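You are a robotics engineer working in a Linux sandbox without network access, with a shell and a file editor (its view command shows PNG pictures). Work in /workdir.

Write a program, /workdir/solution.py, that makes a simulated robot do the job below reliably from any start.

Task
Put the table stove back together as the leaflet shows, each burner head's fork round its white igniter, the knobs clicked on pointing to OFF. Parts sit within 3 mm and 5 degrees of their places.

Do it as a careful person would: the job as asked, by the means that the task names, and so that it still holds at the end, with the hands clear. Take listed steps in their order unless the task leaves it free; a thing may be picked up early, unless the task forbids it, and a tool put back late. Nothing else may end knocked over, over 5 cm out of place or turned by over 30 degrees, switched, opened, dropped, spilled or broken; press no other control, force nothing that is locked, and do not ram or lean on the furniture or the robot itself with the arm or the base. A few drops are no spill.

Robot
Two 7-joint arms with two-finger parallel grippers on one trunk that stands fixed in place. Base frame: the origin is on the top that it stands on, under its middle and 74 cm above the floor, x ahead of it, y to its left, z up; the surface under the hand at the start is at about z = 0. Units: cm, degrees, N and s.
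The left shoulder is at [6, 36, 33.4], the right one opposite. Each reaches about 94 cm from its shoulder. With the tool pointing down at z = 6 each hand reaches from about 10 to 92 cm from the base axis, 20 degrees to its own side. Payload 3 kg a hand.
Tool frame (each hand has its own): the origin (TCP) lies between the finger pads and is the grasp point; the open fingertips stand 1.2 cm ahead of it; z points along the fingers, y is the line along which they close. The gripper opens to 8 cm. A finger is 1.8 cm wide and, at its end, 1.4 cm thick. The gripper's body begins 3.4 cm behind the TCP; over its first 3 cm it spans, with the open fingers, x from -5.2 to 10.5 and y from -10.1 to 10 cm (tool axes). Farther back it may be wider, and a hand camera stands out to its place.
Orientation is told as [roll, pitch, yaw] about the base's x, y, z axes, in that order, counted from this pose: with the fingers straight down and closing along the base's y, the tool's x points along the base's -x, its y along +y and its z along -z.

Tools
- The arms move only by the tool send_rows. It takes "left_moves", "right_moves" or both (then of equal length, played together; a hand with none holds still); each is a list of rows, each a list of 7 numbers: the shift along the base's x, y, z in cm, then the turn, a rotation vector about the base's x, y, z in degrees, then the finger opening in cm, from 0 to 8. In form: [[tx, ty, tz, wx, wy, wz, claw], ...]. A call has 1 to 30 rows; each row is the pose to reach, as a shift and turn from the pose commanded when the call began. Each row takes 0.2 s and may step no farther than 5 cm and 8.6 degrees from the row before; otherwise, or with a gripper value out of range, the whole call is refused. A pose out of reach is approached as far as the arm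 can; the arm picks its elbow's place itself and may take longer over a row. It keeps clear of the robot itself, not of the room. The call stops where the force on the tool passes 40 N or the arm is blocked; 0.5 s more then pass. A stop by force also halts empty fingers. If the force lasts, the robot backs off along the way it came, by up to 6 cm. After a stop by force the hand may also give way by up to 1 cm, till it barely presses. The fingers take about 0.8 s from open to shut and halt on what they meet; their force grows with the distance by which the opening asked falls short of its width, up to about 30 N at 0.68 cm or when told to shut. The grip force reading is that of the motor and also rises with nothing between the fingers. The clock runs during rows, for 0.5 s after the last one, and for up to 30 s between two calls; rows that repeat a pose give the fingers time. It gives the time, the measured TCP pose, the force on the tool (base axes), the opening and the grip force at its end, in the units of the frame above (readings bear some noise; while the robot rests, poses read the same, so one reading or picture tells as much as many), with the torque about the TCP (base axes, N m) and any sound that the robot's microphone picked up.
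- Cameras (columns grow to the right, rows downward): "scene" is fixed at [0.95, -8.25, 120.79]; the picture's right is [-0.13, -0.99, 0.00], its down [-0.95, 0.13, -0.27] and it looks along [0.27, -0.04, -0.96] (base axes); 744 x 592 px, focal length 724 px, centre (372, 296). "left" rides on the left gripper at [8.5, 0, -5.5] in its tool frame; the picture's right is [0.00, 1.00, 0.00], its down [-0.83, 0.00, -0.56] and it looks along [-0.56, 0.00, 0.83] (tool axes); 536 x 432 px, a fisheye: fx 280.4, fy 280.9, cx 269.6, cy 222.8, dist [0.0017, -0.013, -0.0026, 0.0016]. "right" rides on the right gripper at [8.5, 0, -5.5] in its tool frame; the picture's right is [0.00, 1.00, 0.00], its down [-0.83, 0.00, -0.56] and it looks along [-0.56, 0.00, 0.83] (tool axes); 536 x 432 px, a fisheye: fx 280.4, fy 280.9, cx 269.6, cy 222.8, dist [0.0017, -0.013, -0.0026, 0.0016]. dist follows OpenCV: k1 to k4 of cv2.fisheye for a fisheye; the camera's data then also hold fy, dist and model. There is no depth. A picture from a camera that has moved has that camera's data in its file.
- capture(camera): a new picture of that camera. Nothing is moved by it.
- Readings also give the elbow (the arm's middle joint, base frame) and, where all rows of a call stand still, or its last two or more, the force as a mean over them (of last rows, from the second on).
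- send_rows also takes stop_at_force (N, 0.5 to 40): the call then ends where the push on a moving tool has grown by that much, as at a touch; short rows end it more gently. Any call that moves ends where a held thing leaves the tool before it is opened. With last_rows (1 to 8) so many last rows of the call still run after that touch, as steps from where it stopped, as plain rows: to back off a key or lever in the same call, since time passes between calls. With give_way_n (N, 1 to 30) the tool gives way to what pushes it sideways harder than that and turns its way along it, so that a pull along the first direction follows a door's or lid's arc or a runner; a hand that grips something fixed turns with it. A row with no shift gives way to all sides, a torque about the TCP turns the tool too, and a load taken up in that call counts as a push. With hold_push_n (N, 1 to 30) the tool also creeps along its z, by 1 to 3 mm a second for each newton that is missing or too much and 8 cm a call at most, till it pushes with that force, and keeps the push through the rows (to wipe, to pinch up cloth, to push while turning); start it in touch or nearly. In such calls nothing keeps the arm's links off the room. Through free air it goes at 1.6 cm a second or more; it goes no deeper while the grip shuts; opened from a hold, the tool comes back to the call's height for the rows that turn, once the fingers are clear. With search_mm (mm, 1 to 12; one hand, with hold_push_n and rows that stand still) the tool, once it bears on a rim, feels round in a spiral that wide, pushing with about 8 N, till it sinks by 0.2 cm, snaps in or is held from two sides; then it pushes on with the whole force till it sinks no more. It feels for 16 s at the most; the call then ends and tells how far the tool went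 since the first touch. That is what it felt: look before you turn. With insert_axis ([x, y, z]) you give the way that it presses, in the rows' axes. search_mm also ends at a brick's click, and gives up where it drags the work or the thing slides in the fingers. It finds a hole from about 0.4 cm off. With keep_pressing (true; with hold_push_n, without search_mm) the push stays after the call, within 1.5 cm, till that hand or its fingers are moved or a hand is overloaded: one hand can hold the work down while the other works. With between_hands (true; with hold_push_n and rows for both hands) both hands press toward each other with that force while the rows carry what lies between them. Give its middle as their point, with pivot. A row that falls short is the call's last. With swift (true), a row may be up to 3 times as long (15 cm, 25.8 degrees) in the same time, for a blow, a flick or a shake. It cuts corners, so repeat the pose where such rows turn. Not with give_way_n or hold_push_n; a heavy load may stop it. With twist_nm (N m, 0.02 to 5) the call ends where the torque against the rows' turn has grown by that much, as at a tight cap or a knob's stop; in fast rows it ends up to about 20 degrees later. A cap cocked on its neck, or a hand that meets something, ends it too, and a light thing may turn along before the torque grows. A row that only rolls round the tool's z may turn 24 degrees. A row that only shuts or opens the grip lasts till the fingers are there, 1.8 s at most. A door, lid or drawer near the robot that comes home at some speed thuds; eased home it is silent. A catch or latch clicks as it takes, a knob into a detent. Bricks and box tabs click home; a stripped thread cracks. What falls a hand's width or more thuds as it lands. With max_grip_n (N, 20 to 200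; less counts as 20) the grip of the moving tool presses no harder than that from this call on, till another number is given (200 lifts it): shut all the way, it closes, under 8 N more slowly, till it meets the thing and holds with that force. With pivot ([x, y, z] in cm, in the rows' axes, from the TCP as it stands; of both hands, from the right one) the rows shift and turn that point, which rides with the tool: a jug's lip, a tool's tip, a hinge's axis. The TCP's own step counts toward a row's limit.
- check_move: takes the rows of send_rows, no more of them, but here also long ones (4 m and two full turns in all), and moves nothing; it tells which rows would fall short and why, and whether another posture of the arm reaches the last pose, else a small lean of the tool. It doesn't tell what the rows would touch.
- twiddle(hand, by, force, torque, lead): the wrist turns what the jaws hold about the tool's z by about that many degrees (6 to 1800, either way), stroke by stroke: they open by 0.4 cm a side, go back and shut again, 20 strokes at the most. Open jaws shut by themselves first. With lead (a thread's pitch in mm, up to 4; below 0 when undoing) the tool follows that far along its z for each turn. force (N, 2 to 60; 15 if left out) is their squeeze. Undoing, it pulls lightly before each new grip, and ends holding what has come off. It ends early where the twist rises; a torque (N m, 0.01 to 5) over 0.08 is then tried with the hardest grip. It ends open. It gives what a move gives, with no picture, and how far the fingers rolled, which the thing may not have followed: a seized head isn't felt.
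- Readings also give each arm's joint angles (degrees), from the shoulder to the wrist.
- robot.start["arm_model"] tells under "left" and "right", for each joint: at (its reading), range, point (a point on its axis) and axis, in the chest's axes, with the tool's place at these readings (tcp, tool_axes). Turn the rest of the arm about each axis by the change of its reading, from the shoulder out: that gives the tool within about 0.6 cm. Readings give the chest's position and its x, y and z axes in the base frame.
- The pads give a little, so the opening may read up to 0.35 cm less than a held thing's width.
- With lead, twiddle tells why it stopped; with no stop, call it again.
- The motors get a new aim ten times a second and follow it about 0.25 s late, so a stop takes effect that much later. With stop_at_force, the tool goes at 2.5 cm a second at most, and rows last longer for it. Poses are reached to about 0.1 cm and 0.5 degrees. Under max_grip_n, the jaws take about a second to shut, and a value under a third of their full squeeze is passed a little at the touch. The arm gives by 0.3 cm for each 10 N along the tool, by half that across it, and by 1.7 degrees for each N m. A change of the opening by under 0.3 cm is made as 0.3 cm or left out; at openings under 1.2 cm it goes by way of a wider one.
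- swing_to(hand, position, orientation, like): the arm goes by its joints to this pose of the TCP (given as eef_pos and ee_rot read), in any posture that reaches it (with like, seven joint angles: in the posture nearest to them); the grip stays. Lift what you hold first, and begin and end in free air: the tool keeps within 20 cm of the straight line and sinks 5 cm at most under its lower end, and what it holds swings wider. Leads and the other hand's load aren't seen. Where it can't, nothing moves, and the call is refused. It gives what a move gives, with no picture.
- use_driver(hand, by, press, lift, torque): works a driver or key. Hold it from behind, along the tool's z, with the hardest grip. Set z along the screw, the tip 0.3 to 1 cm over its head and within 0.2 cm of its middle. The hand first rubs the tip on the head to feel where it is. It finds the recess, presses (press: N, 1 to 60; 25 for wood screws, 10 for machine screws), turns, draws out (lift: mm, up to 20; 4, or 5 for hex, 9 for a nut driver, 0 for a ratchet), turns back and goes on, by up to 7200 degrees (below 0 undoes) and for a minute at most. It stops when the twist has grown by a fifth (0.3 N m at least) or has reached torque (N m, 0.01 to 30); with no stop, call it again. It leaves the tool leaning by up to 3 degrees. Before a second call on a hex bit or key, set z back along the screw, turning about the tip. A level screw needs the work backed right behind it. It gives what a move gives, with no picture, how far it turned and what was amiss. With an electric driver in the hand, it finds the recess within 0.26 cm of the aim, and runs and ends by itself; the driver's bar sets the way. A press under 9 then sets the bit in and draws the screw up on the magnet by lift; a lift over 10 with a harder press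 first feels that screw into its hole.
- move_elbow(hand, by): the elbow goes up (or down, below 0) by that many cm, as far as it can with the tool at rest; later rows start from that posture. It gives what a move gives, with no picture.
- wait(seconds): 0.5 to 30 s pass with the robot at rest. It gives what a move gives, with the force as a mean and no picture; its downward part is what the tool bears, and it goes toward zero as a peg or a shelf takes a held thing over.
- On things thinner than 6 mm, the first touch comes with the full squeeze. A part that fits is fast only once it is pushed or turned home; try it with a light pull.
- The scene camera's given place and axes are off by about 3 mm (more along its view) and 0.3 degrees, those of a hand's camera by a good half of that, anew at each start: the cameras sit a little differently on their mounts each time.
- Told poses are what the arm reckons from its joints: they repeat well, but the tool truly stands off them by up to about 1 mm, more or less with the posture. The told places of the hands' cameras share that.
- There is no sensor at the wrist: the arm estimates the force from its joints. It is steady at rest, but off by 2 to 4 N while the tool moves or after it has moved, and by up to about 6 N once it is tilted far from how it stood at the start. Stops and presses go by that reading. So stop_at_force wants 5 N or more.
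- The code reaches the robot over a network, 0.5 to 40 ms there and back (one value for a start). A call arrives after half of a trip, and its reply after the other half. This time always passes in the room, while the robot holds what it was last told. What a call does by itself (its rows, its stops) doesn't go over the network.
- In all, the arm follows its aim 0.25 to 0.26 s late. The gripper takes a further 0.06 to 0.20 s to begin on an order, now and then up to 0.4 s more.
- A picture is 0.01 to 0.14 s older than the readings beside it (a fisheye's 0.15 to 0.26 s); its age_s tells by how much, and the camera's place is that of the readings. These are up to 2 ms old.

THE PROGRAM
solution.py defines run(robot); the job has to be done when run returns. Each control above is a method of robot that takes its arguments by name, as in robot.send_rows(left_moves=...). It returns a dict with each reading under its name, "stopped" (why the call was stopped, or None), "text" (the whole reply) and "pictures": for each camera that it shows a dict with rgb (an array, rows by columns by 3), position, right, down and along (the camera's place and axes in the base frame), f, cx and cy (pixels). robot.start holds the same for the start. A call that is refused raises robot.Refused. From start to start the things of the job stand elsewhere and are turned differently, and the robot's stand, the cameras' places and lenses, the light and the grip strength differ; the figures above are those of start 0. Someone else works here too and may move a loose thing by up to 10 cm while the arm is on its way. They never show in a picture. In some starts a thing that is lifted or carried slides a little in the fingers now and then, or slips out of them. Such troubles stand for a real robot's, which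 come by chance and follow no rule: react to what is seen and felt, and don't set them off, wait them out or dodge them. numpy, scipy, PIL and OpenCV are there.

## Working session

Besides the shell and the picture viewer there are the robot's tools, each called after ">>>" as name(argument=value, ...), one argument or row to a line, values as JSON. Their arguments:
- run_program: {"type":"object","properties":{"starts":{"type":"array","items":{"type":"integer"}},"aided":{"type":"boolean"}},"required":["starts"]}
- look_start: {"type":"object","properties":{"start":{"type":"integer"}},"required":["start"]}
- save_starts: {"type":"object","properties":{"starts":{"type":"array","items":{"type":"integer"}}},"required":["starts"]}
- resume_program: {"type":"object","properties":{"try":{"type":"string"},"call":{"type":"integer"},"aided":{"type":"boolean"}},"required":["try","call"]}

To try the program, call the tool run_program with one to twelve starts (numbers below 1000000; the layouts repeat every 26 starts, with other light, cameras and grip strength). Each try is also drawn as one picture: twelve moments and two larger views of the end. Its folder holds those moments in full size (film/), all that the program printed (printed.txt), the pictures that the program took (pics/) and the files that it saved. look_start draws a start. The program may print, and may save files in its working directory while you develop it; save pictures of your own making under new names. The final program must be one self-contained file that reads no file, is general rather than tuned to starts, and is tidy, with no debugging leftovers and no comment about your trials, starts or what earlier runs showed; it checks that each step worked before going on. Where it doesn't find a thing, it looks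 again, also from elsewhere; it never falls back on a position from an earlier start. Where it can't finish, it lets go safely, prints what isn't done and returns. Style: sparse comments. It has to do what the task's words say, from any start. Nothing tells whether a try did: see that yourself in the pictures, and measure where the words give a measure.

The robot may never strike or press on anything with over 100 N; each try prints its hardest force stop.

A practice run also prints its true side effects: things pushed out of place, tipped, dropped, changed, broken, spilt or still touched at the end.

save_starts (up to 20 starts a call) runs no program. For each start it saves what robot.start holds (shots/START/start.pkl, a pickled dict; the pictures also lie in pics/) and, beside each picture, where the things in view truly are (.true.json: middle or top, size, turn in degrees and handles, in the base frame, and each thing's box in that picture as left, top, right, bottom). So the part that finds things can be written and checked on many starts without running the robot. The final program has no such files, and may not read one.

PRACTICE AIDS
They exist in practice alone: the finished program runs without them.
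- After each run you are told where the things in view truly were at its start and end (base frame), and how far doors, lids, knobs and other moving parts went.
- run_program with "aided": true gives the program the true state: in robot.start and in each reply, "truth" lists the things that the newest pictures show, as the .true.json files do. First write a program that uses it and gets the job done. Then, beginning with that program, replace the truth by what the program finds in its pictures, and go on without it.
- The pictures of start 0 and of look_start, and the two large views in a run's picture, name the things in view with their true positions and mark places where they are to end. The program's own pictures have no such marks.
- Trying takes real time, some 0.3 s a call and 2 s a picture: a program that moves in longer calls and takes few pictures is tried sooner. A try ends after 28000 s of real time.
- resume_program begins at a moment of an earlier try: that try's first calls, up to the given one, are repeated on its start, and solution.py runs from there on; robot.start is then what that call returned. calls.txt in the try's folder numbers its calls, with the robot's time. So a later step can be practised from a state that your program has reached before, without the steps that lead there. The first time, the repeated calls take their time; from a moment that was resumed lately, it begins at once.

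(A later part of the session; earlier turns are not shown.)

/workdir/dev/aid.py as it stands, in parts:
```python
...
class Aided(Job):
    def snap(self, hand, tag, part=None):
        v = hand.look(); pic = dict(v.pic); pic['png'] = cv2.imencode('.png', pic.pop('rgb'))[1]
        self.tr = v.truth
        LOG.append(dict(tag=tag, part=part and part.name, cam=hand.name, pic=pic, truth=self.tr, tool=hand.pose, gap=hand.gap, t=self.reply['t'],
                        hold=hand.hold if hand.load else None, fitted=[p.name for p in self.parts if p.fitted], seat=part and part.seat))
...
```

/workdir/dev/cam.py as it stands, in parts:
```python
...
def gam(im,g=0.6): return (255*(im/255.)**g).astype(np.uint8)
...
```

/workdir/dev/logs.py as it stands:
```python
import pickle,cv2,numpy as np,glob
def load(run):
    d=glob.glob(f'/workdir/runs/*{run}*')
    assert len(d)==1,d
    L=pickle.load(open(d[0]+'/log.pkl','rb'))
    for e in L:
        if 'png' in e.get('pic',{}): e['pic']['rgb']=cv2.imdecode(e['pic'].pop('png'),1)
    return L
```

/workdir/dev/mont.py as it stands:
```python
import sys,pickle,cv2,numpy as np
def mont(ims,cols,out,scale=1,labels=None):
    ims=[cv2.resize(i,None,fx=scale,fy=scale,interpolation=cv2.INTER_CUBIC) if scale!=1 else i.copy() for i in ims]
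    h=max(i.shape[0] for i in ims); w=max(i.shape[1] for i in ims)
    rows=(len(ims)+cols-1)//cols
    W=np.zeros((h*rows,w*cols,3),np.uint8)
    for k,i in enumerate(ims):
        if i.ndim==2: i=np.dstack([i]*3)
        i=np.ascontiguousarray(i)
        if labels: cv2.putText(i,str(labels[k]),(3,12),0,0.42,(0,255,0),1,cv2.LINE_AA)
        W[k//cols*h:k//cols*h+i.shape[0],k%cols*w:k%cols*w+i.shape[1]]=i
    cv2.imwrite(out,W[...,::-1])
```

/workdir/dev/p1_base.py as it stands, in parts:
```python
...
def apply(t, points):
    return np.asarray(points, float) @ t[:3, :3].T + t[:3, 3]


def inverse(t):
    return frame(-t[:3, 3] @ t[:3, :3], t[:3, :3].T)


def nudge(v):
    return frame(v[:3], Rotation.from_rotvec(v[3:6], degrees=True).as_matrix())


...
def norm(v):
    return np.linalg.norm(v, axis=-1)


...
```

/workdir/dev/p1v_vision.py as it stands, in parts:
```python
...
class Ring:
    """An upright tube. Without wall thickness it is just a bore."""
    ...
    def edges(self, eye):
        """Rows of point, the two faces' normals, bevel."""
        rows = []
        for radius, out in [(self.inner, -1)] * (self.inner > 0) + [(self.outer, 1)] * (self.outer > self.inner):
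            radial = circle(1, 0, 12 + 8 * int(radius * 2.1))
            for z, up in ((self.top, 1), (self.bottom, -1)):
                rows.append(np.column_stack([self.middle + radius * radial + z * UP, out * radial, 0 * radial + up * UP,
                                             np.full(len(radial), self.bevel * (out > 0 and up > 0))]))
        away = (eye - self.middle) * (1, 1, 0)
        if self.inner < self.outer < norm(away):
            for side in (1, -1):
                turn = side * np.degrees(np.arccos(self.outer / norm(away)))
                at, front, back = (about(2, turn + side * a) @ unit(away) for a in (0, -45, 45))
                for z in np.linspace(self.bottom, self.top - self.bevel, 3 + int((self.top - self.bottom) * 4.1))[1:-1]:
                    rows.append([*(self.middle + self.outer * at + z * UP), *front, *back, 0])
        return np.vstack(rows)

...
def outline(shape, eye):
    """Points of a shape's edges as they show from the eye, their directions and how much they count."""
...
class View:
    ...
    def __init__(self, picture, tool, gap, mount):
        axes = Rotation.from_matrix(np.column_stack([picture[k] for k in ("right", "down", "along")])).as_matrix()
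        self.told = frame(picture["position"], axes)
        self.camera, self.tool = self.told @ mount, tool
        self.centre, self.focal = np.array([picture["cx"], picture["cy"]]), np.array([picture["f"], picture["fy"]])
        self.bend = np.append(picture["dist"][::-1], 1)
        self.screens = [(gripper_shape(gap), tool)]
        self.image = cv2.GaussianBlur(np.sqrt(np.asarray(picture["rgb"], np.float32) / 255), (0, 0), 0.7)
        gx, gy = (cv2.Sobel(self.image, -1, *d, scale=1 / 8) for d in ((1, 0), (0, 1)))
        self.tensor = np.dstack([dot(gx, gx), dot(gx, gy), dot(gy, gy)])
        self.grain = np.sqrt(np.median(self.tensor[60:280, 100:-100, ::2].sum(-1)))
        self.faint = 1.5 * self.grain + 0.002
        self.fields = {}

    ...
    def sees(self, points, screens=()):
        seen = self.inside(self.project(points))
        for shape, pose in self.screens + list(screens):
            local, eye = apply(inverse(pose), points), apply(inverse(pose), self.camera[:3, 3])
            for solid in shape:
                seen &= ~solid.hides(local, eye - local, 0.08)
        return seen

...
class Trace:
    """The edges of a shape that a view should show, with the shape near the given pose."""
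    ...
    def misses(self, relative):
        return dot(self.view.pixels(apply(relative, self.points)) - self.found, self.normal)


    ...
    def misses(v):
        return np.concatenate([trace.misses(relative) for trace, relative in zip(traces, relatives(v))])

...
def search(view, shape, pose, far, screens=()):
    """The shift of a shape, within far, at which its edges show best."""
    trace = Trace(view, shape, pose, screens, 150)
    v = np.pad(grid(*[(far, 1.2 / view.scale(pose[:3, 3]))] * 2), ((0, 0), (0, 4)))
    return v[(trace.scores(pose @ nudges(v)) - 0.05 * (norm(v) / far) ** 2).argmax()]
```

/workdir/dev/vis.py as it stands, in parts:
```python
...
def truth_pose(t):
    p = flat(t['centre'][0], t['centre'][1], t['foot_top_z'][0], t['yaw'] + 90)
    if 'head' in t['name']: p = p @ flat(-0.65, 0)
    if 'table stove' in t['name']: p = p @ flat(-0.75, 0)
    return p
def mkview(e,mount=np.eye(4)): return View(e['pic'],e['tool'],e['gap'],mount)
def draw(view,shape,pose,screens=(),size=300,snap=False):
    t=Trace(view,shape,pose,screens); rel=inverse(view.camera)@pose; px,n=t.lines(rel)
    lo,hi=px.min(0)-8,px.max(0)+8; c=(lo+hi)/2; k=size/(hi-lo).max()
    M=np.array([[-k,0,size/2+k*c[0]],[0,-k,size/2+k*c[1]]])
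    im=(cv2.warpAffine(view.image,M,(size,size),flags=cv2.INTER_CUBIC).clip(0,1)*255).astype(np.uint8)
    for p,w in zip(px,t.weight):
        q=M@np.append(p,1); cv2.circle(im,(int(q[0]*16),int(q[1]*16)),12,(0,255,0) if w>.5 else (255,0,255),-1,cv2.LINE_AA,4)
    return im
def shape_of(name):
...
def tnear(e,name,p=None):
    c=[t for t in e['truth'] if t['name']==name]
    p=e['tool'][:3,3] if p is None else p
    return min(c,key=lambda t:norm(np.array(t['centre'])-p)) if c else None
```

```bash
cd /workdir; cat > /tmp/an.py <<'E'
import re,sys,glob
for d in sorted(glob.glob('/workdir/runs/010_*')):
    print('==',d[-7:]); cur='';last=None
    for l in open(d+'/printed.txt'):
        l=l.rstrip()
        if l.startswith('PLAN'): cur=re.sub(r' cpu.*','',l[5:]).replace('799999999999995','8').replace('00000000000001',''); shown=False; continue
        m=re.match(r'  in hand \[(.*)\] (\S+) tilt (\d+) gap (\S+)',l)
        if m:
            v=[float(x) for x in m[1].split()]
            if max(map(abs,v))<.25 and abs(float(m[2]))<3 and int(m[3])<2: continue
        m=re.match(r'VERIFY .*?\[(.*?)\] (\S+) tilt (\d+)',l)
        if m:
            v=[float(x) for x in m[1].split()]
            if max(map(abs,v))<.25 and abs(float(m[2]))<3 and int(m[3])<2: continue
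        if 'force on the tool changed' in l and 'thud' not in l: continue
        if l.startswith('  lost'): l=re.sub(r"'name.*?'centre':|'size.*?\],",'',l)
        if l==last or not l.strip(): continue
        last=l
        if not shown: print(' *',cur); shown=True
        print('    ',l.strip()[:170])
E
python3 /tmp/an.py
```

```text
== start10
 * large drip pan [27. 16.] right 75 (0, 6.48, 0.36) 0
     in hand [-0.05 -0.41 -0.31] -2.7 tilt 1 gap 0.19
 * large burner cap [40. 19.] right 90 (0, 0, 0.45) 0
     the large burner cap has been moved
== start11
 * large drip pan [22. 42.] right 0 (0, 6.48, 0.36) 0
     the large drip pan cannot be brought to its place
     send_rows t 74.1 z 15.09 F [-1.4, -0.2, 1.6] gap 8.01 | None | ['heard: thud']
     lost [{ [22.3, 42.5, 0.7],  'yaw': 152.0, 'tilt': 0, 'foot_top_z': [0.0, 1.4]}]
 * large drip pan [22. 42.] right 0 (0, 6.48, 0.36) 0
     the large drip pan cannot be brought to its place
     send_rows t 92.8 z 15.03 F [-1.0, 0.7, 0.7] gap 7.99 | None | ['heard: thud']
     lost [{ [22.5, 42.5, 0.7],  'yaw': 151.0, 'tilt': 0, 'foot_top_z': [0.0, 1.4]}]
 * small drip pan [ 22. -28.] left 345 (0, 5.18, 0.36) 0
     in hand [-0.19  0.14 -0.1 ] -3.3 tilt 0 gap 0.19
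 * small burner cap [ 33. -32.] left 135 (0, 0, 0.45) 0
     swing_to t 340.8 z 16.01 F [3.8, 1.4, 2.0] gap 0.0 | the held thing left the tool; the commanded pose is now the  | ['heard: thud']
     the left arm was stopped: stopped (left hand): the held thing left the tool; the commanded pose is now the measured one
     lost [{ [37.4, -20.5, 0.7],  'yaw': 50.0, 'tilt': 180, 'foot_top_z': [0.0, 1.4]}]
 * small burner cap [ 37. -20.] left 135 (0, 0, 0.45) -12
     in hand [ 0.02  0.04 -0.02] 0.0 tilt 180 gap 4.27
     in hand [-0.04 -0.01  0.02] 0.0 tilt 180 gap 4.27
     VERIFY small burner cap [ 0.14 -0.06  0.7 ] 0.0 tilt 180 [8.8, 10.2]
 * gas knob [12.  0.] right 165 (0, 0, 0.3) -36
     VERIFY gas knob [-0.07 -0.    0.  ] 10.0 tilt 0 [6.1, 8.9]
== _start4
 * large drip pan [21. 33.] right 150 (0, -6.48, 0.36) 0
     the large drip pan cannot be brought to its place
     lost [{ [22.9, 31.7, 0.7],  'yaw': -163.0, 'tilt': 0, 'foot_top_z': [0.0, 1.4]}]
 * large drip pan [23. 32.] right 135 (0, -6.48, 0.36) 0
     in hand [ 0.06  0.1  -0.28] 1.0 tilt 1 gap 0.32
 * small drip pan [ 34. -32.] left 165 (0, -5.18, 0.36) 0
     the small drip pan cannot be brought to its place
     send_rows t 136.0 z 15.04 F [1.0, -1.9, -2.4] gap 7.99 | None | ['heard: thud']
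     lost [{ [34.0, -31.9, 0.7],  'yaw': 4.0, 'tilt': 0, 'foot_top_z': [0.0, 1.4]}]
 * small drip pan [ 34. -32.] left 165 (0, -5.18, 0.36) 0
     send_rows t 151.3 z 4.30 F [-0.2, -0.7, -2.0] gap 0.0 | the held thing left the tool; the commanded pose is now the  | []
     the small drip pan did not come up
     lost [{ [33.8, -32.0, 0.7],  'yaw': 1.0, 'tilt': 0, 'foot_top_z': [0.0, 1.4]}]
 * small drip pan [ 34. -32.] left 165 (0, -5.18, 0.36) 0
     the small drip pan cannot be brought to its place
     send_rows t 173.1 z 15.05 F [0.3, -2.7, -1.7] gap 7.96 | None | ['heard: thud']
     lost [{ [33.4, -32.0, 0.7],  'yaw': -1.0, 'tilt': 0, 'foot_top_z': [0.0, 1.4]}]
 * small drip pan [ 33. -32.] left 165 (0, -5.18, 0.36) 0
     the small drip pan cannot be brought to its place
     send_rows t 192.1 z 15.07 F [0.3, -0.9, -0.8] gap 7.99 | None | ['heard: thud']
     lost [{ [33.3, -32.1, 0.7],  'yaw': -3.0, 'tilt': 0, 'foot_top_z': [0.0, 1.4]}]
 * small burner head [ 33. -45.] left 195 (0, 0, 0.2) 22
     VERIFY small burner head [-0.06 -0.12 -0.3 ] 0.0 tilt 0 [6.0, 7.8]
 * small flame crown [17. 19.] right 195 (0, 0, 0.2) 0
     VERIFY small flame crown [ 0.1  0.1 -0.2] 0.0 tilt 11 [7.2, 9.3]
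 * large burner cap [59. 45.] left 30 (0, 0, 0.45) 0
     in hand [-0.05  0.09 -0.67] 0.0 tilt 0 gap 5.62
 * small burner cap [ 51. -49.] right 225 (0, 0, 0.45) 0
     VERIFY small burner cap [ 0.1  0.3 -0.4] 0.0 tilt 11 [7.7, 10.1]
 * small pan support [ 50. -34.] right 45 (-3.6, 0, 4.1) 0
     in hand [ 0.09 -0.07 -0.58] -0.1 tilt 3 gap 0.58
     in hand [-0.05  0.03 -0.06] 0.0 tilt 3 gap 0.58
 * gas knob [16. -7.] left 210 (0, 0, 0.3) 0
     the gas knob cannot be brought to its place
     send_rows t 487.6 z 14.96 F [1.0, -0.1, -1.7] gap 7.96 | None | ['heard: thud']
     lost [{ [15.6, -7.4, 1.4],  'yaw': -13.0, 'tilt': 0, 'foot_top_z': [0.0, 2.8]}, { [26.1, -15.5, 1.4],  'yaw': -59.0, 'tilt': 0, 'foot_top_z': [0.0, 2.8]}]
 * gas knob [16. -7.] left 210 (0, 0, 0.3) 0
     in hand [-0.02  0.1  -0.14] 15.0 tilt 3 gap 3.38
     in hand [ 0.02 -0.01  0.02] -0.2 tilt 3 gap 3.38
     VERIFY gas knob [0.07 0.01 0.  ] -8.0 tilt 0 [6.1, 8.9]
 * gas knob [ 26. -16.] left 195 (0, 0, 0.3) -12
     VERIFY gas knob [0.02 0.   0.  ] -8.0 tilt 0 [6.1, 8.9]
== _start6
 * large drip pan [29. 32.] right 240 (0, 6.48, 0.36) 0
     the large drip pan cannot be brought to its place
     send_rows t 76.2 z 15.07 F [0.2, 1.7, 1.7] gap 7.99 | None | ['heard: thud']
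     lost [{ [28.5, 32.5, 0.7],  'yaw': -156.0, 'tilt': 0, 'foot_top_z': [0.0, 1.4]}]
 * large drip pan [28. 32.] right 240 (0, 6.48, 0.36) 0
     the large drip pan cannot be brought to its place
     send_rows t 95.2 z 15.10 F [-0.1, 1.1, 0.5] gap 7.99 | None | ['heard: thud']
     lost [{ [28.1, 32.4, 0.7],  'yaw': -152.0, 'tilt': 0, 'foot_top_z': [0.0, 1.4]}]
 * large drip pan [28. 32.] right 225 (0, 6.48, 0.36) 0
     the large drip pan cannot be brought to its place
     send_rows t 113.6 z 15.07 F [0.4, 1.8, 1.1] gap 7.99 | None | ['heard: thud']
     lost [{ [28.0, 32.2, 0.7],  'yaw': -151.0, 'tilt': 0, 'foot_top_z': [0.0, 1.4]}]
 * large drip pan [28. 32.] right 225 (0, 6.48, 0.36) 0
     the large drip pan cannot be brought to its place
     send_rows t 132.5 z 15.11 F [1.5, 1.7, 0.8] gap 7.99 | None | ['heard: thud']
     lost [{ [28.0, 32.0, 0.7],  'yaw': -151.0, 'tilt': 0, 'foot_top_z': [0.0, 1.4]}]
 * small drip pan [ 10. -20.] left 0 (0, 5.18, 0.36) 0
     the small drip pan cannot be brought to its place
     send_rows t 156.3 z 15.08 F [-0.8, -0.3, -1.5] gap 7.99 | None | ['heard: thud']
     lost [{ [9.9, -19.6, 0.7],  'yaw': -176.0, 'tilt': 0, 'foot_top_z': [0.0, 1.4]}]
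 * small drip pan [ 10. -20.] left 0 (0, 5.18, 0.36) 0
     the small drip pan cannot be brought to its place
     send_rows t 174.3 z 15.07 F [-0.3, -0.3, -0.1] gap 7.99 | None | ['heard: thud']
     lost [{ [10.0, -19.7, 0.7],  'yaw': -175.0, 'tilt': 0, 'foot_top_z': [0.0, 1.4]}]
 * large burner head [31. 50.] left 150 (0, 0, 0.2) 0
     VERIFY large burner head [ 0.09 -0.03 -0.3 ] 0.0 tilt 0 [6.0, 7.8]
 * coffee pot ring [12.  3.] right 180 (0, 0, 0.3) 12
     no way to grip the gas knob
== _start8
 * large drip pan [10. 21.] right 15 (0, -6.48, 0.36) 12
     in hand [-0.54 -0.28 -4.84] 5.9 tilt 37 gap 0.14
     lost
     lost [{ [41.1, 7.6, 6.7],  'yaw': -87.0, 'tilt': 0, 'foot_top_z': [6.0, 7.4]}]
 * large drip pan [41.  8.] right 30 (0, 6.48, 0.36) 0
     in hand [-0.53 -0.11 -0.16] -4.1 tilt 1 gap 0.12
 * small drip pan [ 23. -40.] left 135 (0, -5.18, 0.36) 0
     in hand [ 0.08 -0.01 -0.03] 4.0 tilt 0 gap 0.29
 * large burner head [29. 44.] left 180 (0, 0, 0.2) -12
     in hand [-0.    0.1  -0.12] -5.0 tilt 0 gap 5.3
 * small burner head [ 37. -39.] right 150 (0, 0, 0.2) -12
     the right arm refused a move: it found no way there; nothing moved
     send_rows t 223.2 z 15.04 F [-1.5, -0.6, 2.1] gap 7.99 | None | ['heard: thud']
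     lost [{ [37.3, -38.3, 0.9],  'yaw': -19.0, 'tilt': 0, 'foot_top_z': [0.0, 1.8]}]
 * small burner head [ 37. -39.] right 150 (0, 0, 0.2) -12
     the right arm refused a move: it found no way there; nothing moved
     send_rows t 242.1 z 15.01 F [-1.3, -0.9, 1.8] gap 7.99 | None | ['heard: thud']
     lost [{ [37.2, -38.3, 0.9],  'yaw': -19.0, 'tilt': 0, 'foot_top_z': [0.0, 1.8]}]
 * small burner head [ 37. -39.] right 150 (0, 0, 0.2) -12
     the right arm refused a move: it found no way there; nothing moved
     send_rows t 260.8 z 15.04 F [-1.7, -0.3, 1.2] gap 7.99 | None | ['heard: thud']
     lost [{ [37.3, -37.8, 0.9],  'yaw': -20.0, 'tilt': 0, 'foot_top_z': [0.0, 1.8]}]
 * small burner head [ 37. -38.] right 150 (0, 0, 0.2) -12
     the right arm refused a move: it found no way there; nothing moved
     send_rows t 280.3 z 14.99 F [-0.5, 1.0, 1.4] gap 7.99 | None | ['heard: thud']
     lost [{ [37.3, -37.8, 0.9],  'yaw': -20.0, 'tilt': 0, 'foot_top_z': [0.0, 1.8]}]
 * small flame crown [  9. -11.] left 90 (0, 0, 0.2) 0
     VERIFY small flame crown [ 0.05 -0.05 -1.1 ] 0.0 tilt 0 [6.3, 7.5]
 * small burner cap [ 49. -52.] right 15 (0, 0, 0.45) 0
     swing_to t 406.6 z 15.17 F [0.2, -0.4, 0.8] gap 0.0 | the held thing left the tool; the commanded pose is now the  | ['heard: thud']
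     the right arm was stopped: stopped (right hand): the held thing left the tool; the commanded pose is now the measured one
     lost [{ [42.1, -56.3, 0.7],  'yaw': 42.0, 'tilt': 180, 'foot_top_z': [0.0, 1.4]}]
 * small burner cap [ 42. -56.] right 150 (0, 0, 0.45) 0
     swing_to t 435.9 z 14.86 F [-1.5, -1.0, 0.3] gap 0.07 | the held thing left the tool; the commanded pose is now the  | []
     the right arm was stopped: stopped (right hand): the held thing left the tool; the commanded pose is now the measured one
     lost [{ [45.1, -27.8, 6.7],  'yaw': 138.0, 'tilt': 180, 'foot_top_z': [6.0, 7.4]}]
 * small burner cap [ 45. -28.] right 60 (0, 0, 0.45) 0
     swing_to t 455.6 z 15.17 F [-1.0, -1.7, -0.1] gap 0.0 | the held thing left the tool; the commanded pose is now the  | []
     the right arm was stopped: stopped (right hand): the held thing left the tool; the commanded pose is now the measured one
     lost [{ [45.6, -28.2, 6.7],  'yaw': 134.0, 'tilt': 180, 'foot_top_z': [6.0, 7.4]}]
 * small burner cap [ 46. -28.] right 60 (0, 0, 0.45) 0
     in hand [-0.11 -0.03 -0.07] 0.0 tilt 179 gap 4.22
     in hand [-0.05 -0.04 -0.  ] 0.0 tilt 179 gap 4.22
     VERIFY small burner cap [ 0.05  0.05 -0.1 ] 0.0 tilt 180 [8.0, 9.4]
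 * small pan support [ 49. -41.] right 45 (-3.6, 0, 4.1) 0
     send_rows t 531.8 z 8.30 F [-1.4, -1.5, 0.7] gap 0.0 | the held thing left the tool; the commanded pose is now the  | []
     the small pan support did not come up
     lost [{ [49.7, -41.8, 2.6],  'yaw': 2.0, 'tilt': 0, 'foot_top_z': [0.0, 5.2]}]
 * gas knob [ 11. -18.] left 15 (0, 0, 0.3) 12
     VERIFY gas knob [ 0.05  0.   -0.1 ] -9.0 tilt 0 [6.0, 8.8]
== _start9
 * large drip pan [17. 52.] left 345 (0, 6.48, 0.36) -24
     in hand [-0.3   0.15 -0.07] -2.9 tilt 0 gap 0.16
 * coffee pot ring [19. 27.] right 15 (0, 0, 0.3) 0
     the right arm refused a move: it found no way there; nothing moved
```

```bash
cd /workdir; cat > dev/p2_shapes.py <<'E'
def pan_shape(head, pan, d=(0.25, 0.3, 0.8, 0.43, 1.4, 0.05, 0, 0.6)):
    wall, floor, hole, hole2, h, bev, dr, ig = d
    pan += dr
    return [Ring(pan - wall, pan, 0, h, bev), Ring(hole, pan - wall, 0, floor), Ring(hole2, hole2, 0, floor, x=head + ig)]
def head_shape(head, d=(0.8, 1.3, 0.9, 1.8, 0.4, 0.7, 0.8, 1.3, 0.05, 0)):
    bore, h, step, top, gap, wide, tall, long, bev, dr = d
    return [Ring(bore, head + dr, 0, h, bev), Ring(bore, head - step, h, top, bev)] + [Box((head - 0.2, head + long), (s * gap, s * wide), (0, tall)) for s in (1, -1)]
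def crown_shape(head, d=(0.8, 0.1, 1.2, 0.05)):
    return [Ring(head - d[0], head + d[1], 0, d[2], d[3])]
def cap_shape(head, d=(0.2, 0.6, 1.4, 0.25, 0.9)):
    return [Ring(0, head + d[0], d[1], d[2], d[3]), Ring(0, head - d[4], 0, d[1])]
def support_shape(head, pan, d=(0.25, 0.9, 0.6, 0.25, 4.2, 5.2, 0.45, 0.25, 0.9)):
    ri, ro, h, half, under, top, tip, pi, po = d
    return [Ring(pan + ri, pan + ro, 0, h)] + [Box(xs, (-half, half), zs, yaw=yaw) for yaw in range(45, 360, 90)
        for xs, zs in (((pan + pi, pan + po), (h, under)), ((head + tip, pan + po), (under, top)))]
def ring_shape(d=(1.65, 2.8, 0.7, 1.15, 0.1, 2.2, 1.2)):
    return [Ring(d[0], d[5], 0, d[6]), Ring(d[5] - .1, d[1], d[2], d[3], d[4])]
def knob_shape(d=(1.8, 1.2, 0.08, 1.7, 0.5, 2.8, 0.2, 0.1, 1.5, 0.17)):
    r, h, bev, long, half, top, fb, s0, s1, sw = d
    return [Ring(0, r, 0, h, bev), Box((-long, long), (-half, half), (h, top), fb), Box((s0, s1), (-sw, sw), (top, top + 0.02))]
def stove_shape(d=(0.7, 2.0, 0.3, 2.0, 9.72, -10.28, 0.3, 1.7, 0.15, 3.45, 2.75, -8, 3.6, 0.3, 1.3, 0.1)):
    r, h, bev, x, yl, ys, ri, hi, bi, il, is_, sx, sy, sr, sh, sb = d
    return ([Ring(0, r, 6, 6 + h, bev, x, y) for y in (yl, ys)] + [Ring(0, ri, 6, 6 + hi, bi, x + i, y) for i, y in ((il, yl), (is_, ys))]
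            + [Ring(0, sr, 6, 6 + sh, sb, sx, s * sy) for s in (1, -1)])
def body_shape(d=(11, 19, 0.4, 6)):
    return [Box((-d[0], d[0]), (-d[1], d[1]), (0.8, d[3]), d[2])]
E
cat > dev/bundle.py <<'E'
exec(open('/workdir/dev/vis.py').read())
import pickle,sys
np.set_printoptions(precision=2,suppress=True,linewidth=200)
RUNS=['009_start2']+['010_start%d'%s for s in (4,6,8,9,10,11)]
obs=[]
for run in RUNS:
    for i,e in enumerate(load(run)):
        if e['tag']=='stove':
            t=tnear(e,'table stove'); v=mkview(e)
            obs+=[dict(run=run,i=i,view=v,cam=e['cam'],key=k,f=f,pose=truth_pose(t),d0=f.__defaults__[0],free=False) for k,f in (('stove',stove_shape),)]
        elif e['tag'] in('locate','sight') and e['part']:
            t=tnear(e,e['part'])
            if not t or t['tilt'] or (e['tag']=='sight' and norm(np.array(t['centre'])-e['tool'][:3,3])>8): continue
            f,g=shape_of(e['part']); obs.append(dict(run=run,i=i,view=mkview(e),cam=e['cam'],key=e['part'],f=f,pose=truth_pose(t),d0=g.__defaults__[0],free=e['tag']=='sight'))
for o in obs: o['view'].tensor=o['view'].tensor.astype(np.float16).astype(np.float32) if 0 else o['view'].tensor
D={o['key']:np.array(o['d0'],float) for o in obs}; D0={k:v.copy() for k,v in D.items()}
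M={(o['run'],o['cam']):np.zeros(6) for o in obs}
idx={};n=0
for k in D: idx[k]=np.arange(n,n+len(D[k])); n+=len(D[k])
for k in M: idx[k]=np.arange(n,n+6); n+=6
print(len(obs),n)
MS=np.array([.2,.2,.2,.2,.2,.2])
for o in obs:
    o['v']=search(o['view'],o['f'](D[o['key']]),o['pose'],.6); o['view'].fields={}; del o['view'].tensor
for it,reach in enumerate((4,3,3,2,2,2,1.5,1.5,1.5,1.5)):
    H=np.zeros((n,n)); g=np.zeros(n); back=[]; res={}
    for o in obs:
        k,m=o['key'],(o['run'],o['cam']); v=o['view']; v.camera=v.told@nudge(M[m]); pose=o['pose']@nudge(o['v']); rel=inverse(v.camera)@pose
        eye=inverse(rel)[:3,3]; sh=o['f'](D[k]); P,A,W=outline(sh,eye); keep=np.flatnonzero((W>0)&v.sees(apply(pose,P)))
        if len(keep)<20: continue
        t=Trace.__new__(Trace); t.view,t.points,t.along,t.weight=v,P[keep],A[keep],W[keep]; t.snap(rel,reach); r=t.misses(rel); J=[]
        for j in range(len(D[k])):
            Q=outline(o['f'](D[k]+1e-4*np.eye(len(D[k]))[j]),eye)[0]
            if len(Q)!=len(P): J.append(0*r); continue
            t.points=Q[keep]; J.append(((t.misses(rel)-r)/1e-4).clip(-200,200))
        t.points=P[keep]
        for j in range(6): J.append((t.misses(inverse(v.told@nudge(M[m]+1e-3*np.eye(6)[j]))@pose)-r)/1e-3)
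        for j in range(6): J.append((t.misses(inverse(v.camera)@o['pose']@nudge(o['v']+1e-3*np.eye(6)[j]))-r)/1e-3)
        J=np.array(J).T; w=t.trust/(1+(r/(0.4*reach))**2)*.3; A=(J.T*w)@J; b=(J.T*w)@r
        pr=np.array([.06,.06,.05 if o['free'] else .03,.4 if o['free'] else .1,.4 if o['free'] else .1,.4])**-2
        C=np.linalg.inv(A[-6:,-6:]+np.diag(pr)); bv=b[-6:]+pr*o['v']; ii=np.concatenate([idx[k],idx[m]])
        H[np.ix_(ii,ii)]+=A[:-6,:-6]-A[:-6,-6:]@C@A[-6:,:-6]; g[ii]+=b[:-6]-A[:-6,-6:]@C@bv; back.append((o,C,bv,A[-6:,:-6],ii))
        res.setdefault(k,[]).append((w*r*r).sum()/w.sum())
    for k in D: H[idx[k],idx[k]]+=.15**-2; g[idx[k]]+=(D[k]-D0[k])*.15**-2
    for k in M: H[idx[k],idx[k]]+=MS**-2; g[idx[k]]+=M[k]*MS**-2
    s=-np.linalg.solve(H,g)
    for k in D: D[k]+=s[idx[k]]
    for k in M: M[k]+=s[idx[k]]
    for o,C,bv,B,ii in back: o['v']=o['v']-C@(bv+B@s[ii])
for k in D: print(k,D[k],'rms %.2f'%np.sqrt(np.mean(res[k])), 'n',len(res[k]))
for k in M: print(k,M[k])
for c in('left','right'):
    V=np.array([o['pose'][:3,:3]@o['v'][:3] for o in obs if o['cam']==c]); print(c,V.mean(0),V.std(0))
pickle.dump((D,M),open('/workdir/dev/bundle.pkl','wb'))
E
time python3 dev/bundle.py
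```

```text
351 189Traceback (most recent call last):
  File "/workdir/dev/bundle.py", line 24, in <module>
    o['v']=search(o['view'],o['f'](D[o['key']]),o['pose'],.6); o['view'].fields={}; del o['view'].tensor
           ~~~~~~^^^^^^^^^^^^^^^^^^^^^^^^^^^^^^^^^^^^^^^^^^^^
  File "<string>", line 230, in search
  File "<string>", line 142, in __init__
  File "<string>", line 62, in outline
  File "<string>", line 13, in edges
TypeError: can't multiply sequence by non-int of type 'numpy.bool'

real	0m19.277s
user	0m14.514s
sys	0m3.485s
```

```bash
cd /workdir; python3 - <<'E'
s=open('dev/p1v_vision.py').read()
s=s.replace("for radius, out in [(self.inner, -1)] * (self.inner > 0) + [(self.outer, 1)] * (self.outer > self.inner):\n","for radius, out in ((self.inner, -1), (self.outer, 1)):\n            if radius <= (self.inner if out > 0 else 0):\n                continue\n")
open('dev/p1v_vision.py','w').write(s)
s=open('dev/bundle.py').read()
s=s.replace("for o in obs: o['view'].tensor=o['view'].tensor.astype(np.float16).astype(np.float32) if 0 else o['view'].tensor\n","")
s=s.replace("""for o in obs:
    o['v']=search(o['view'],o['f'](D[o['key']]),o['pose'],.6); o['view'].fields={}; del o['view'].tensor
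""","")
s=s.replace("obs=[]\n","obs=[]\ndef prep():\n    o=obs[-1]\n    if 'v' not in o: o['v']=search(o['view'],o['f'](o['d0']),o['pose'],.6); o['view'].fields={}; del o['view'].tensor\n")
s=s.replace("        elif e['tag'] in(","            prep()\n        elif e['tag'] in(").replace("free=e['tag']=='sight'))\n","free=e['tag']=='sight')); prep()\n")
open('dev/bundle.py','w').write(s)
E
time python3 dev/bundle.py
```

```text
351 189
stove [  0.68   1.67   0.01   1.98   9.68 -10.25   0.26   1.43  -0.01   3.49   2.79  -7.98   3.59   0.28   1.31   0.32] rms 0.37 n 42
large drip pan [ 0.26  0.2   0.8   0.42  1.28 -0.04 -0.05  0.78] rms 0.47 n 33
small drip pan [ 0.29  0.25  0.8   0.42  1.31 -0.04 -0.04  0.78] rms 0.37 n 28
large burner head [ 0.75  1.22  0.89  1.75  0.44  0.79  0.85  1.23 -0.07 -0.06] rms 0.44 n 21
small burner head [ 0.79  1.22  0.84  1.74  0.43  0.8   0.82  1.27  0.06 -0.01] rms 0.50 n 28
large flame crown [ 0.73  0.07  1.1  -0.04] rms 0.41 n 21
small flame crown [ 0.73  0.07  1.1  -0.04] rms 0.51 n 21
large burner cap [ 0.16  0.61  1.17 -0.05  0.9 ] rms 0.46 n 23
small burner cap [0.17 0.59 1.36 0.36 0.9 ] rms 0.52 n 19
large pan support [0.17 0.84 0.7  0.28 4.06 5.08 0.35 0.39 0.95] rms 0.38 n 25
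small pan support [0.18 0.86 0.68 0.28 4.07 5.08 0.36 0.4  0.96] rms 0.40 n 27
coffee pot ring [ 1.74  2.76  0.7   1.1  -0.07  2.19  1.17] rms 0.45 n 22
gas knob [1.75 1.28 0.05 1.71 0.5  2.77 0.31 0.1  1.5  0.15] rms 0.51 n 41
('009_start2', 'left') [ 0.04  0.1   0.05 -0.15 -0.06 -0.24]
('009_start2', 'right') [-0.02  0.    0.27  0.29  0.13 -0.16]
('010_start4', 'left') [ 0.05  0.1   0.38 -0.08  0.31 -0.04]
('010_start4', 'right') [-0.2  -0.2   0.21  0.08  0.08 -0.34]
('010_start6', 'left') [ 0.07  0.04 -0.15 -0.01  0.16 -0.09]
('010_start6', 'right') [-0.01 -0.    0.    0.04  0.31 -0.09]
('010_start8', 'left') [0.05 0.15 0.15 0.08 0.13 0.17]
('010_start8', 'right') [-0.01 -0.19  0.41 -0.14 -0.05 -0.08]
('010_start9', 'left') [-0.06 -0.    0.19 -0.12  0.21  0.1 ]
('010_start9', 'right') [ 0.15  0.07  0.07  0.06 -0.03  0.37]
('010_start10', 'left') [-0.03  0.04  0.21  0.02  0.13  0.06]
('010_start10', 'right') [-0.14  0.19 -0.06 -0.02  0.08 -0.29]
('010_start11', 'left') [-0.08  0.01 -0.09 -0.09 -0.06 -0.08]
('010_start11', 'right') [ 0.19 -0.24  0.4  -0.16  0.09  0.14]
left [ 0.   -0.01  0.  ] [0.04 0.07 0.02]
right [0.01 0.04 0.  ] [0.11 0.1  0.02]
real	2m43.545s
user	2m39.878s
sys	0m2.947s
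```

```bash
cd /workdir; python3 - <<'E'
s=open('dev/p1v_vision.py').read()
s=s.replace('np.sqrt(np.asarray(picture["rgb"], np.float32) / 255)','np.asarray(picture["rgb"], np.float32) / 255')
open('dev/p1v_vision.py','w').write(s)
s=open('dev/vis.py').read()
s=s.replace(".clip(0,1)*255)",".clip(0,1)**.6*255)")
open('dev/vis.py','w').write(s)
s=open('dev/bundle.py').read()
s=s.replace("for k in D: H[idx[k],idx[k]]+=.15**-2; g[idx[k]]+=(D[k]-D0[k])*.15**-2","""for k in D:
        p=np.full(len(D[k]),.15**-2)
        for w,j in FIX.items():
            if w in k: p[j]=.002**-2
        H[idx[k],idx[k]]+=p; g[idx[k]]+=(D[k]-D0[k])*p""")
s=s.replace("obs=[]\n","obs=[]\nFIX={'drip':[4],'head':[3],'crown':[2],'cap':[2],'support':[5],'ring':[6],'knob':[5],'stove':[]}\n",1)
open('dev/bundle.py','w').write(s)
s=open('dev/p2_shapes.py').read()
s=s.replace("1.4, 0.05, 0, 0.6)","1.4, 0.1, 0, 0.8)").replace("(0.8, 1.3, 0.9, 1.8, 0.4, 0.7, 0.8,","(0.8, 1.3, 0.9, 1.8, 0.44, 0.8, 0.85,").replace("(0.7, 2.0, 0.3, 2.0,","(0.7, 1.75, 0.05, 2.0,").replace("0.3, 1.7, 0.15, 3.45, 2.75","0.28, 1.55, 0.05, 3.5, 2.8")
s=s.replace("(0.25, 0.9, 0.6, 0.25, 4.2, 5.2, 0.45, 0.25, 0.9)","(0.2, 0.9, 0.75, 0.3, 4.2, 5.2, 0.35, 0.35, 0.95)").replace("(1.65, 2.8,","(1.74, 2.8,").replace("(1.8, 1.2, 0.08","(1.8, 1.3, 0.08")
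open('dev/p2_shapes.py','w').write(s)
E
time python3 dev/bundle.py
```

```text
351 189
stove [  0.7    1.69  -0.03   1.98   9.71 -10.29   0.26   1.44  -0.02   3.5    2.8   -8.02   3.6    0.29   1.34   0.32] rms 0.36 n 42
large drip pan [ 0.25  0.28  0.82  0.43  1.4   0.01 -0.05  0.79] rms 0.48 n 33
small drip pan [ 0.27  0.32  0.82  0.43  1.4  -0.03 -0.05  0.79] rms 0.40 n 28
large burner head [ 0.77  1.27  0.89  1.8   0.45  0.79  0.9   1.24 -0.09 -0.06] rms 0.45 n 21
small burner head [ 0.8   1.27  0.84  1.8   0.44  0.8   0.86  1.28  0.05 -0.01] rms 0.51 n 28
large flame crown [0.69 0.07 1.2  0.04] rms 0.45 n 21
small flame crown [0.69 0.07 1.2  0.02] rms 0.53 n 21
large burner cap [0.18 0.63 1.4  0.33 0.9 ] rms 0.48 n 23
small burner cap [0.18 0.6  1.4  0.35 0.9 ] rms 0.53 n 19
large pan support [0.19 0.86 0.78 0.28 4.14 5.2  0.34 0.4  0.98] rms 0.39 n 25
small pan support [0.2  0.88 0.76 0.28 4.15 5.2  0.35 0.41 0.99] rms 0.38 n 27
coffee pot ring [ 1.77  2.77  0.73  1.13 -0.07  2.21  1.2 ] rms 0.45 n 22
gas knob [1.76 1.33 0.06 1.72 0.51 2.8  0.28 0.1  1.5  0.14] rms 0.51 n 41
('009_start2', 'left') [ 0.03  0.12 -0.03 -0.15 -0.06 -0.18]
('009_start2', 'right') [-0.03  0.06  0.16  0.39  0.13 -0.16]
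('010_start4', 'left') [ 0.05  0.12  0.3  -0.09  0.31 -0.02]
('010_start4', 'right') [-0.2  -0.18  0.13  0.05  0.09 -0.3 ]
('010_start6', 'left') [ 0.08  0.05 -0.23 -0.04  0.15 -0.12]
('010_start6', 'right') [-0.    0.01 -0.08  0.01  0.28 -0.15]
('010_start8', 'left') [0.05 0.15 0.07 0.04 0.12 0.19]
('010_start8', 'right') [-0.01 -0.22  0.42 -0.16 -0.04  0.02]
('010_start9', 'left') [-0.06  0.01  0.11 -0.13  0.21  0.12]
('010_start9', 'right') [ 0.14  0.09 -0.02  0.04 -0.04  0.37]
('010_start10', 'left') [-0.03  0.06  0.12  0.01  0.14  0.05]
('010_start10', 'right') [-0.14  0.23 -0.14  0.02  0.06 -0.31]
('010_start11', 'left') [-0.08  0.02 -0.17 -0.11 -0.05 -0.1 ]
('010_start11', 'right') [ 0.2  -0.22  0.33 -0.18  0.04  0.05]
left [ 0.   -0.02  0.  ] [0.04 0.07 0.02]
right [0.01 0.05 0.  ] [0.1  0.1  0.02]
real	2m47.017s
user	2m42.578s
sys	0m3.433s
```

```bash
cd /workdir; cat > /tmp/a.py <<'E'
exec(open('/workdir/dev/vis.py').read())
ims=[]
for run in ('010_start10','010_start9'):
    L=load(run)[:6]
    for e in L: ims.append(cam.gam(e['pic']['rgb'][::-1,::-1],.7))
mont(ims,4,'/tmp/a.png',.75)
E
python3 /tmp/a.py
```

```text
(no output)
```

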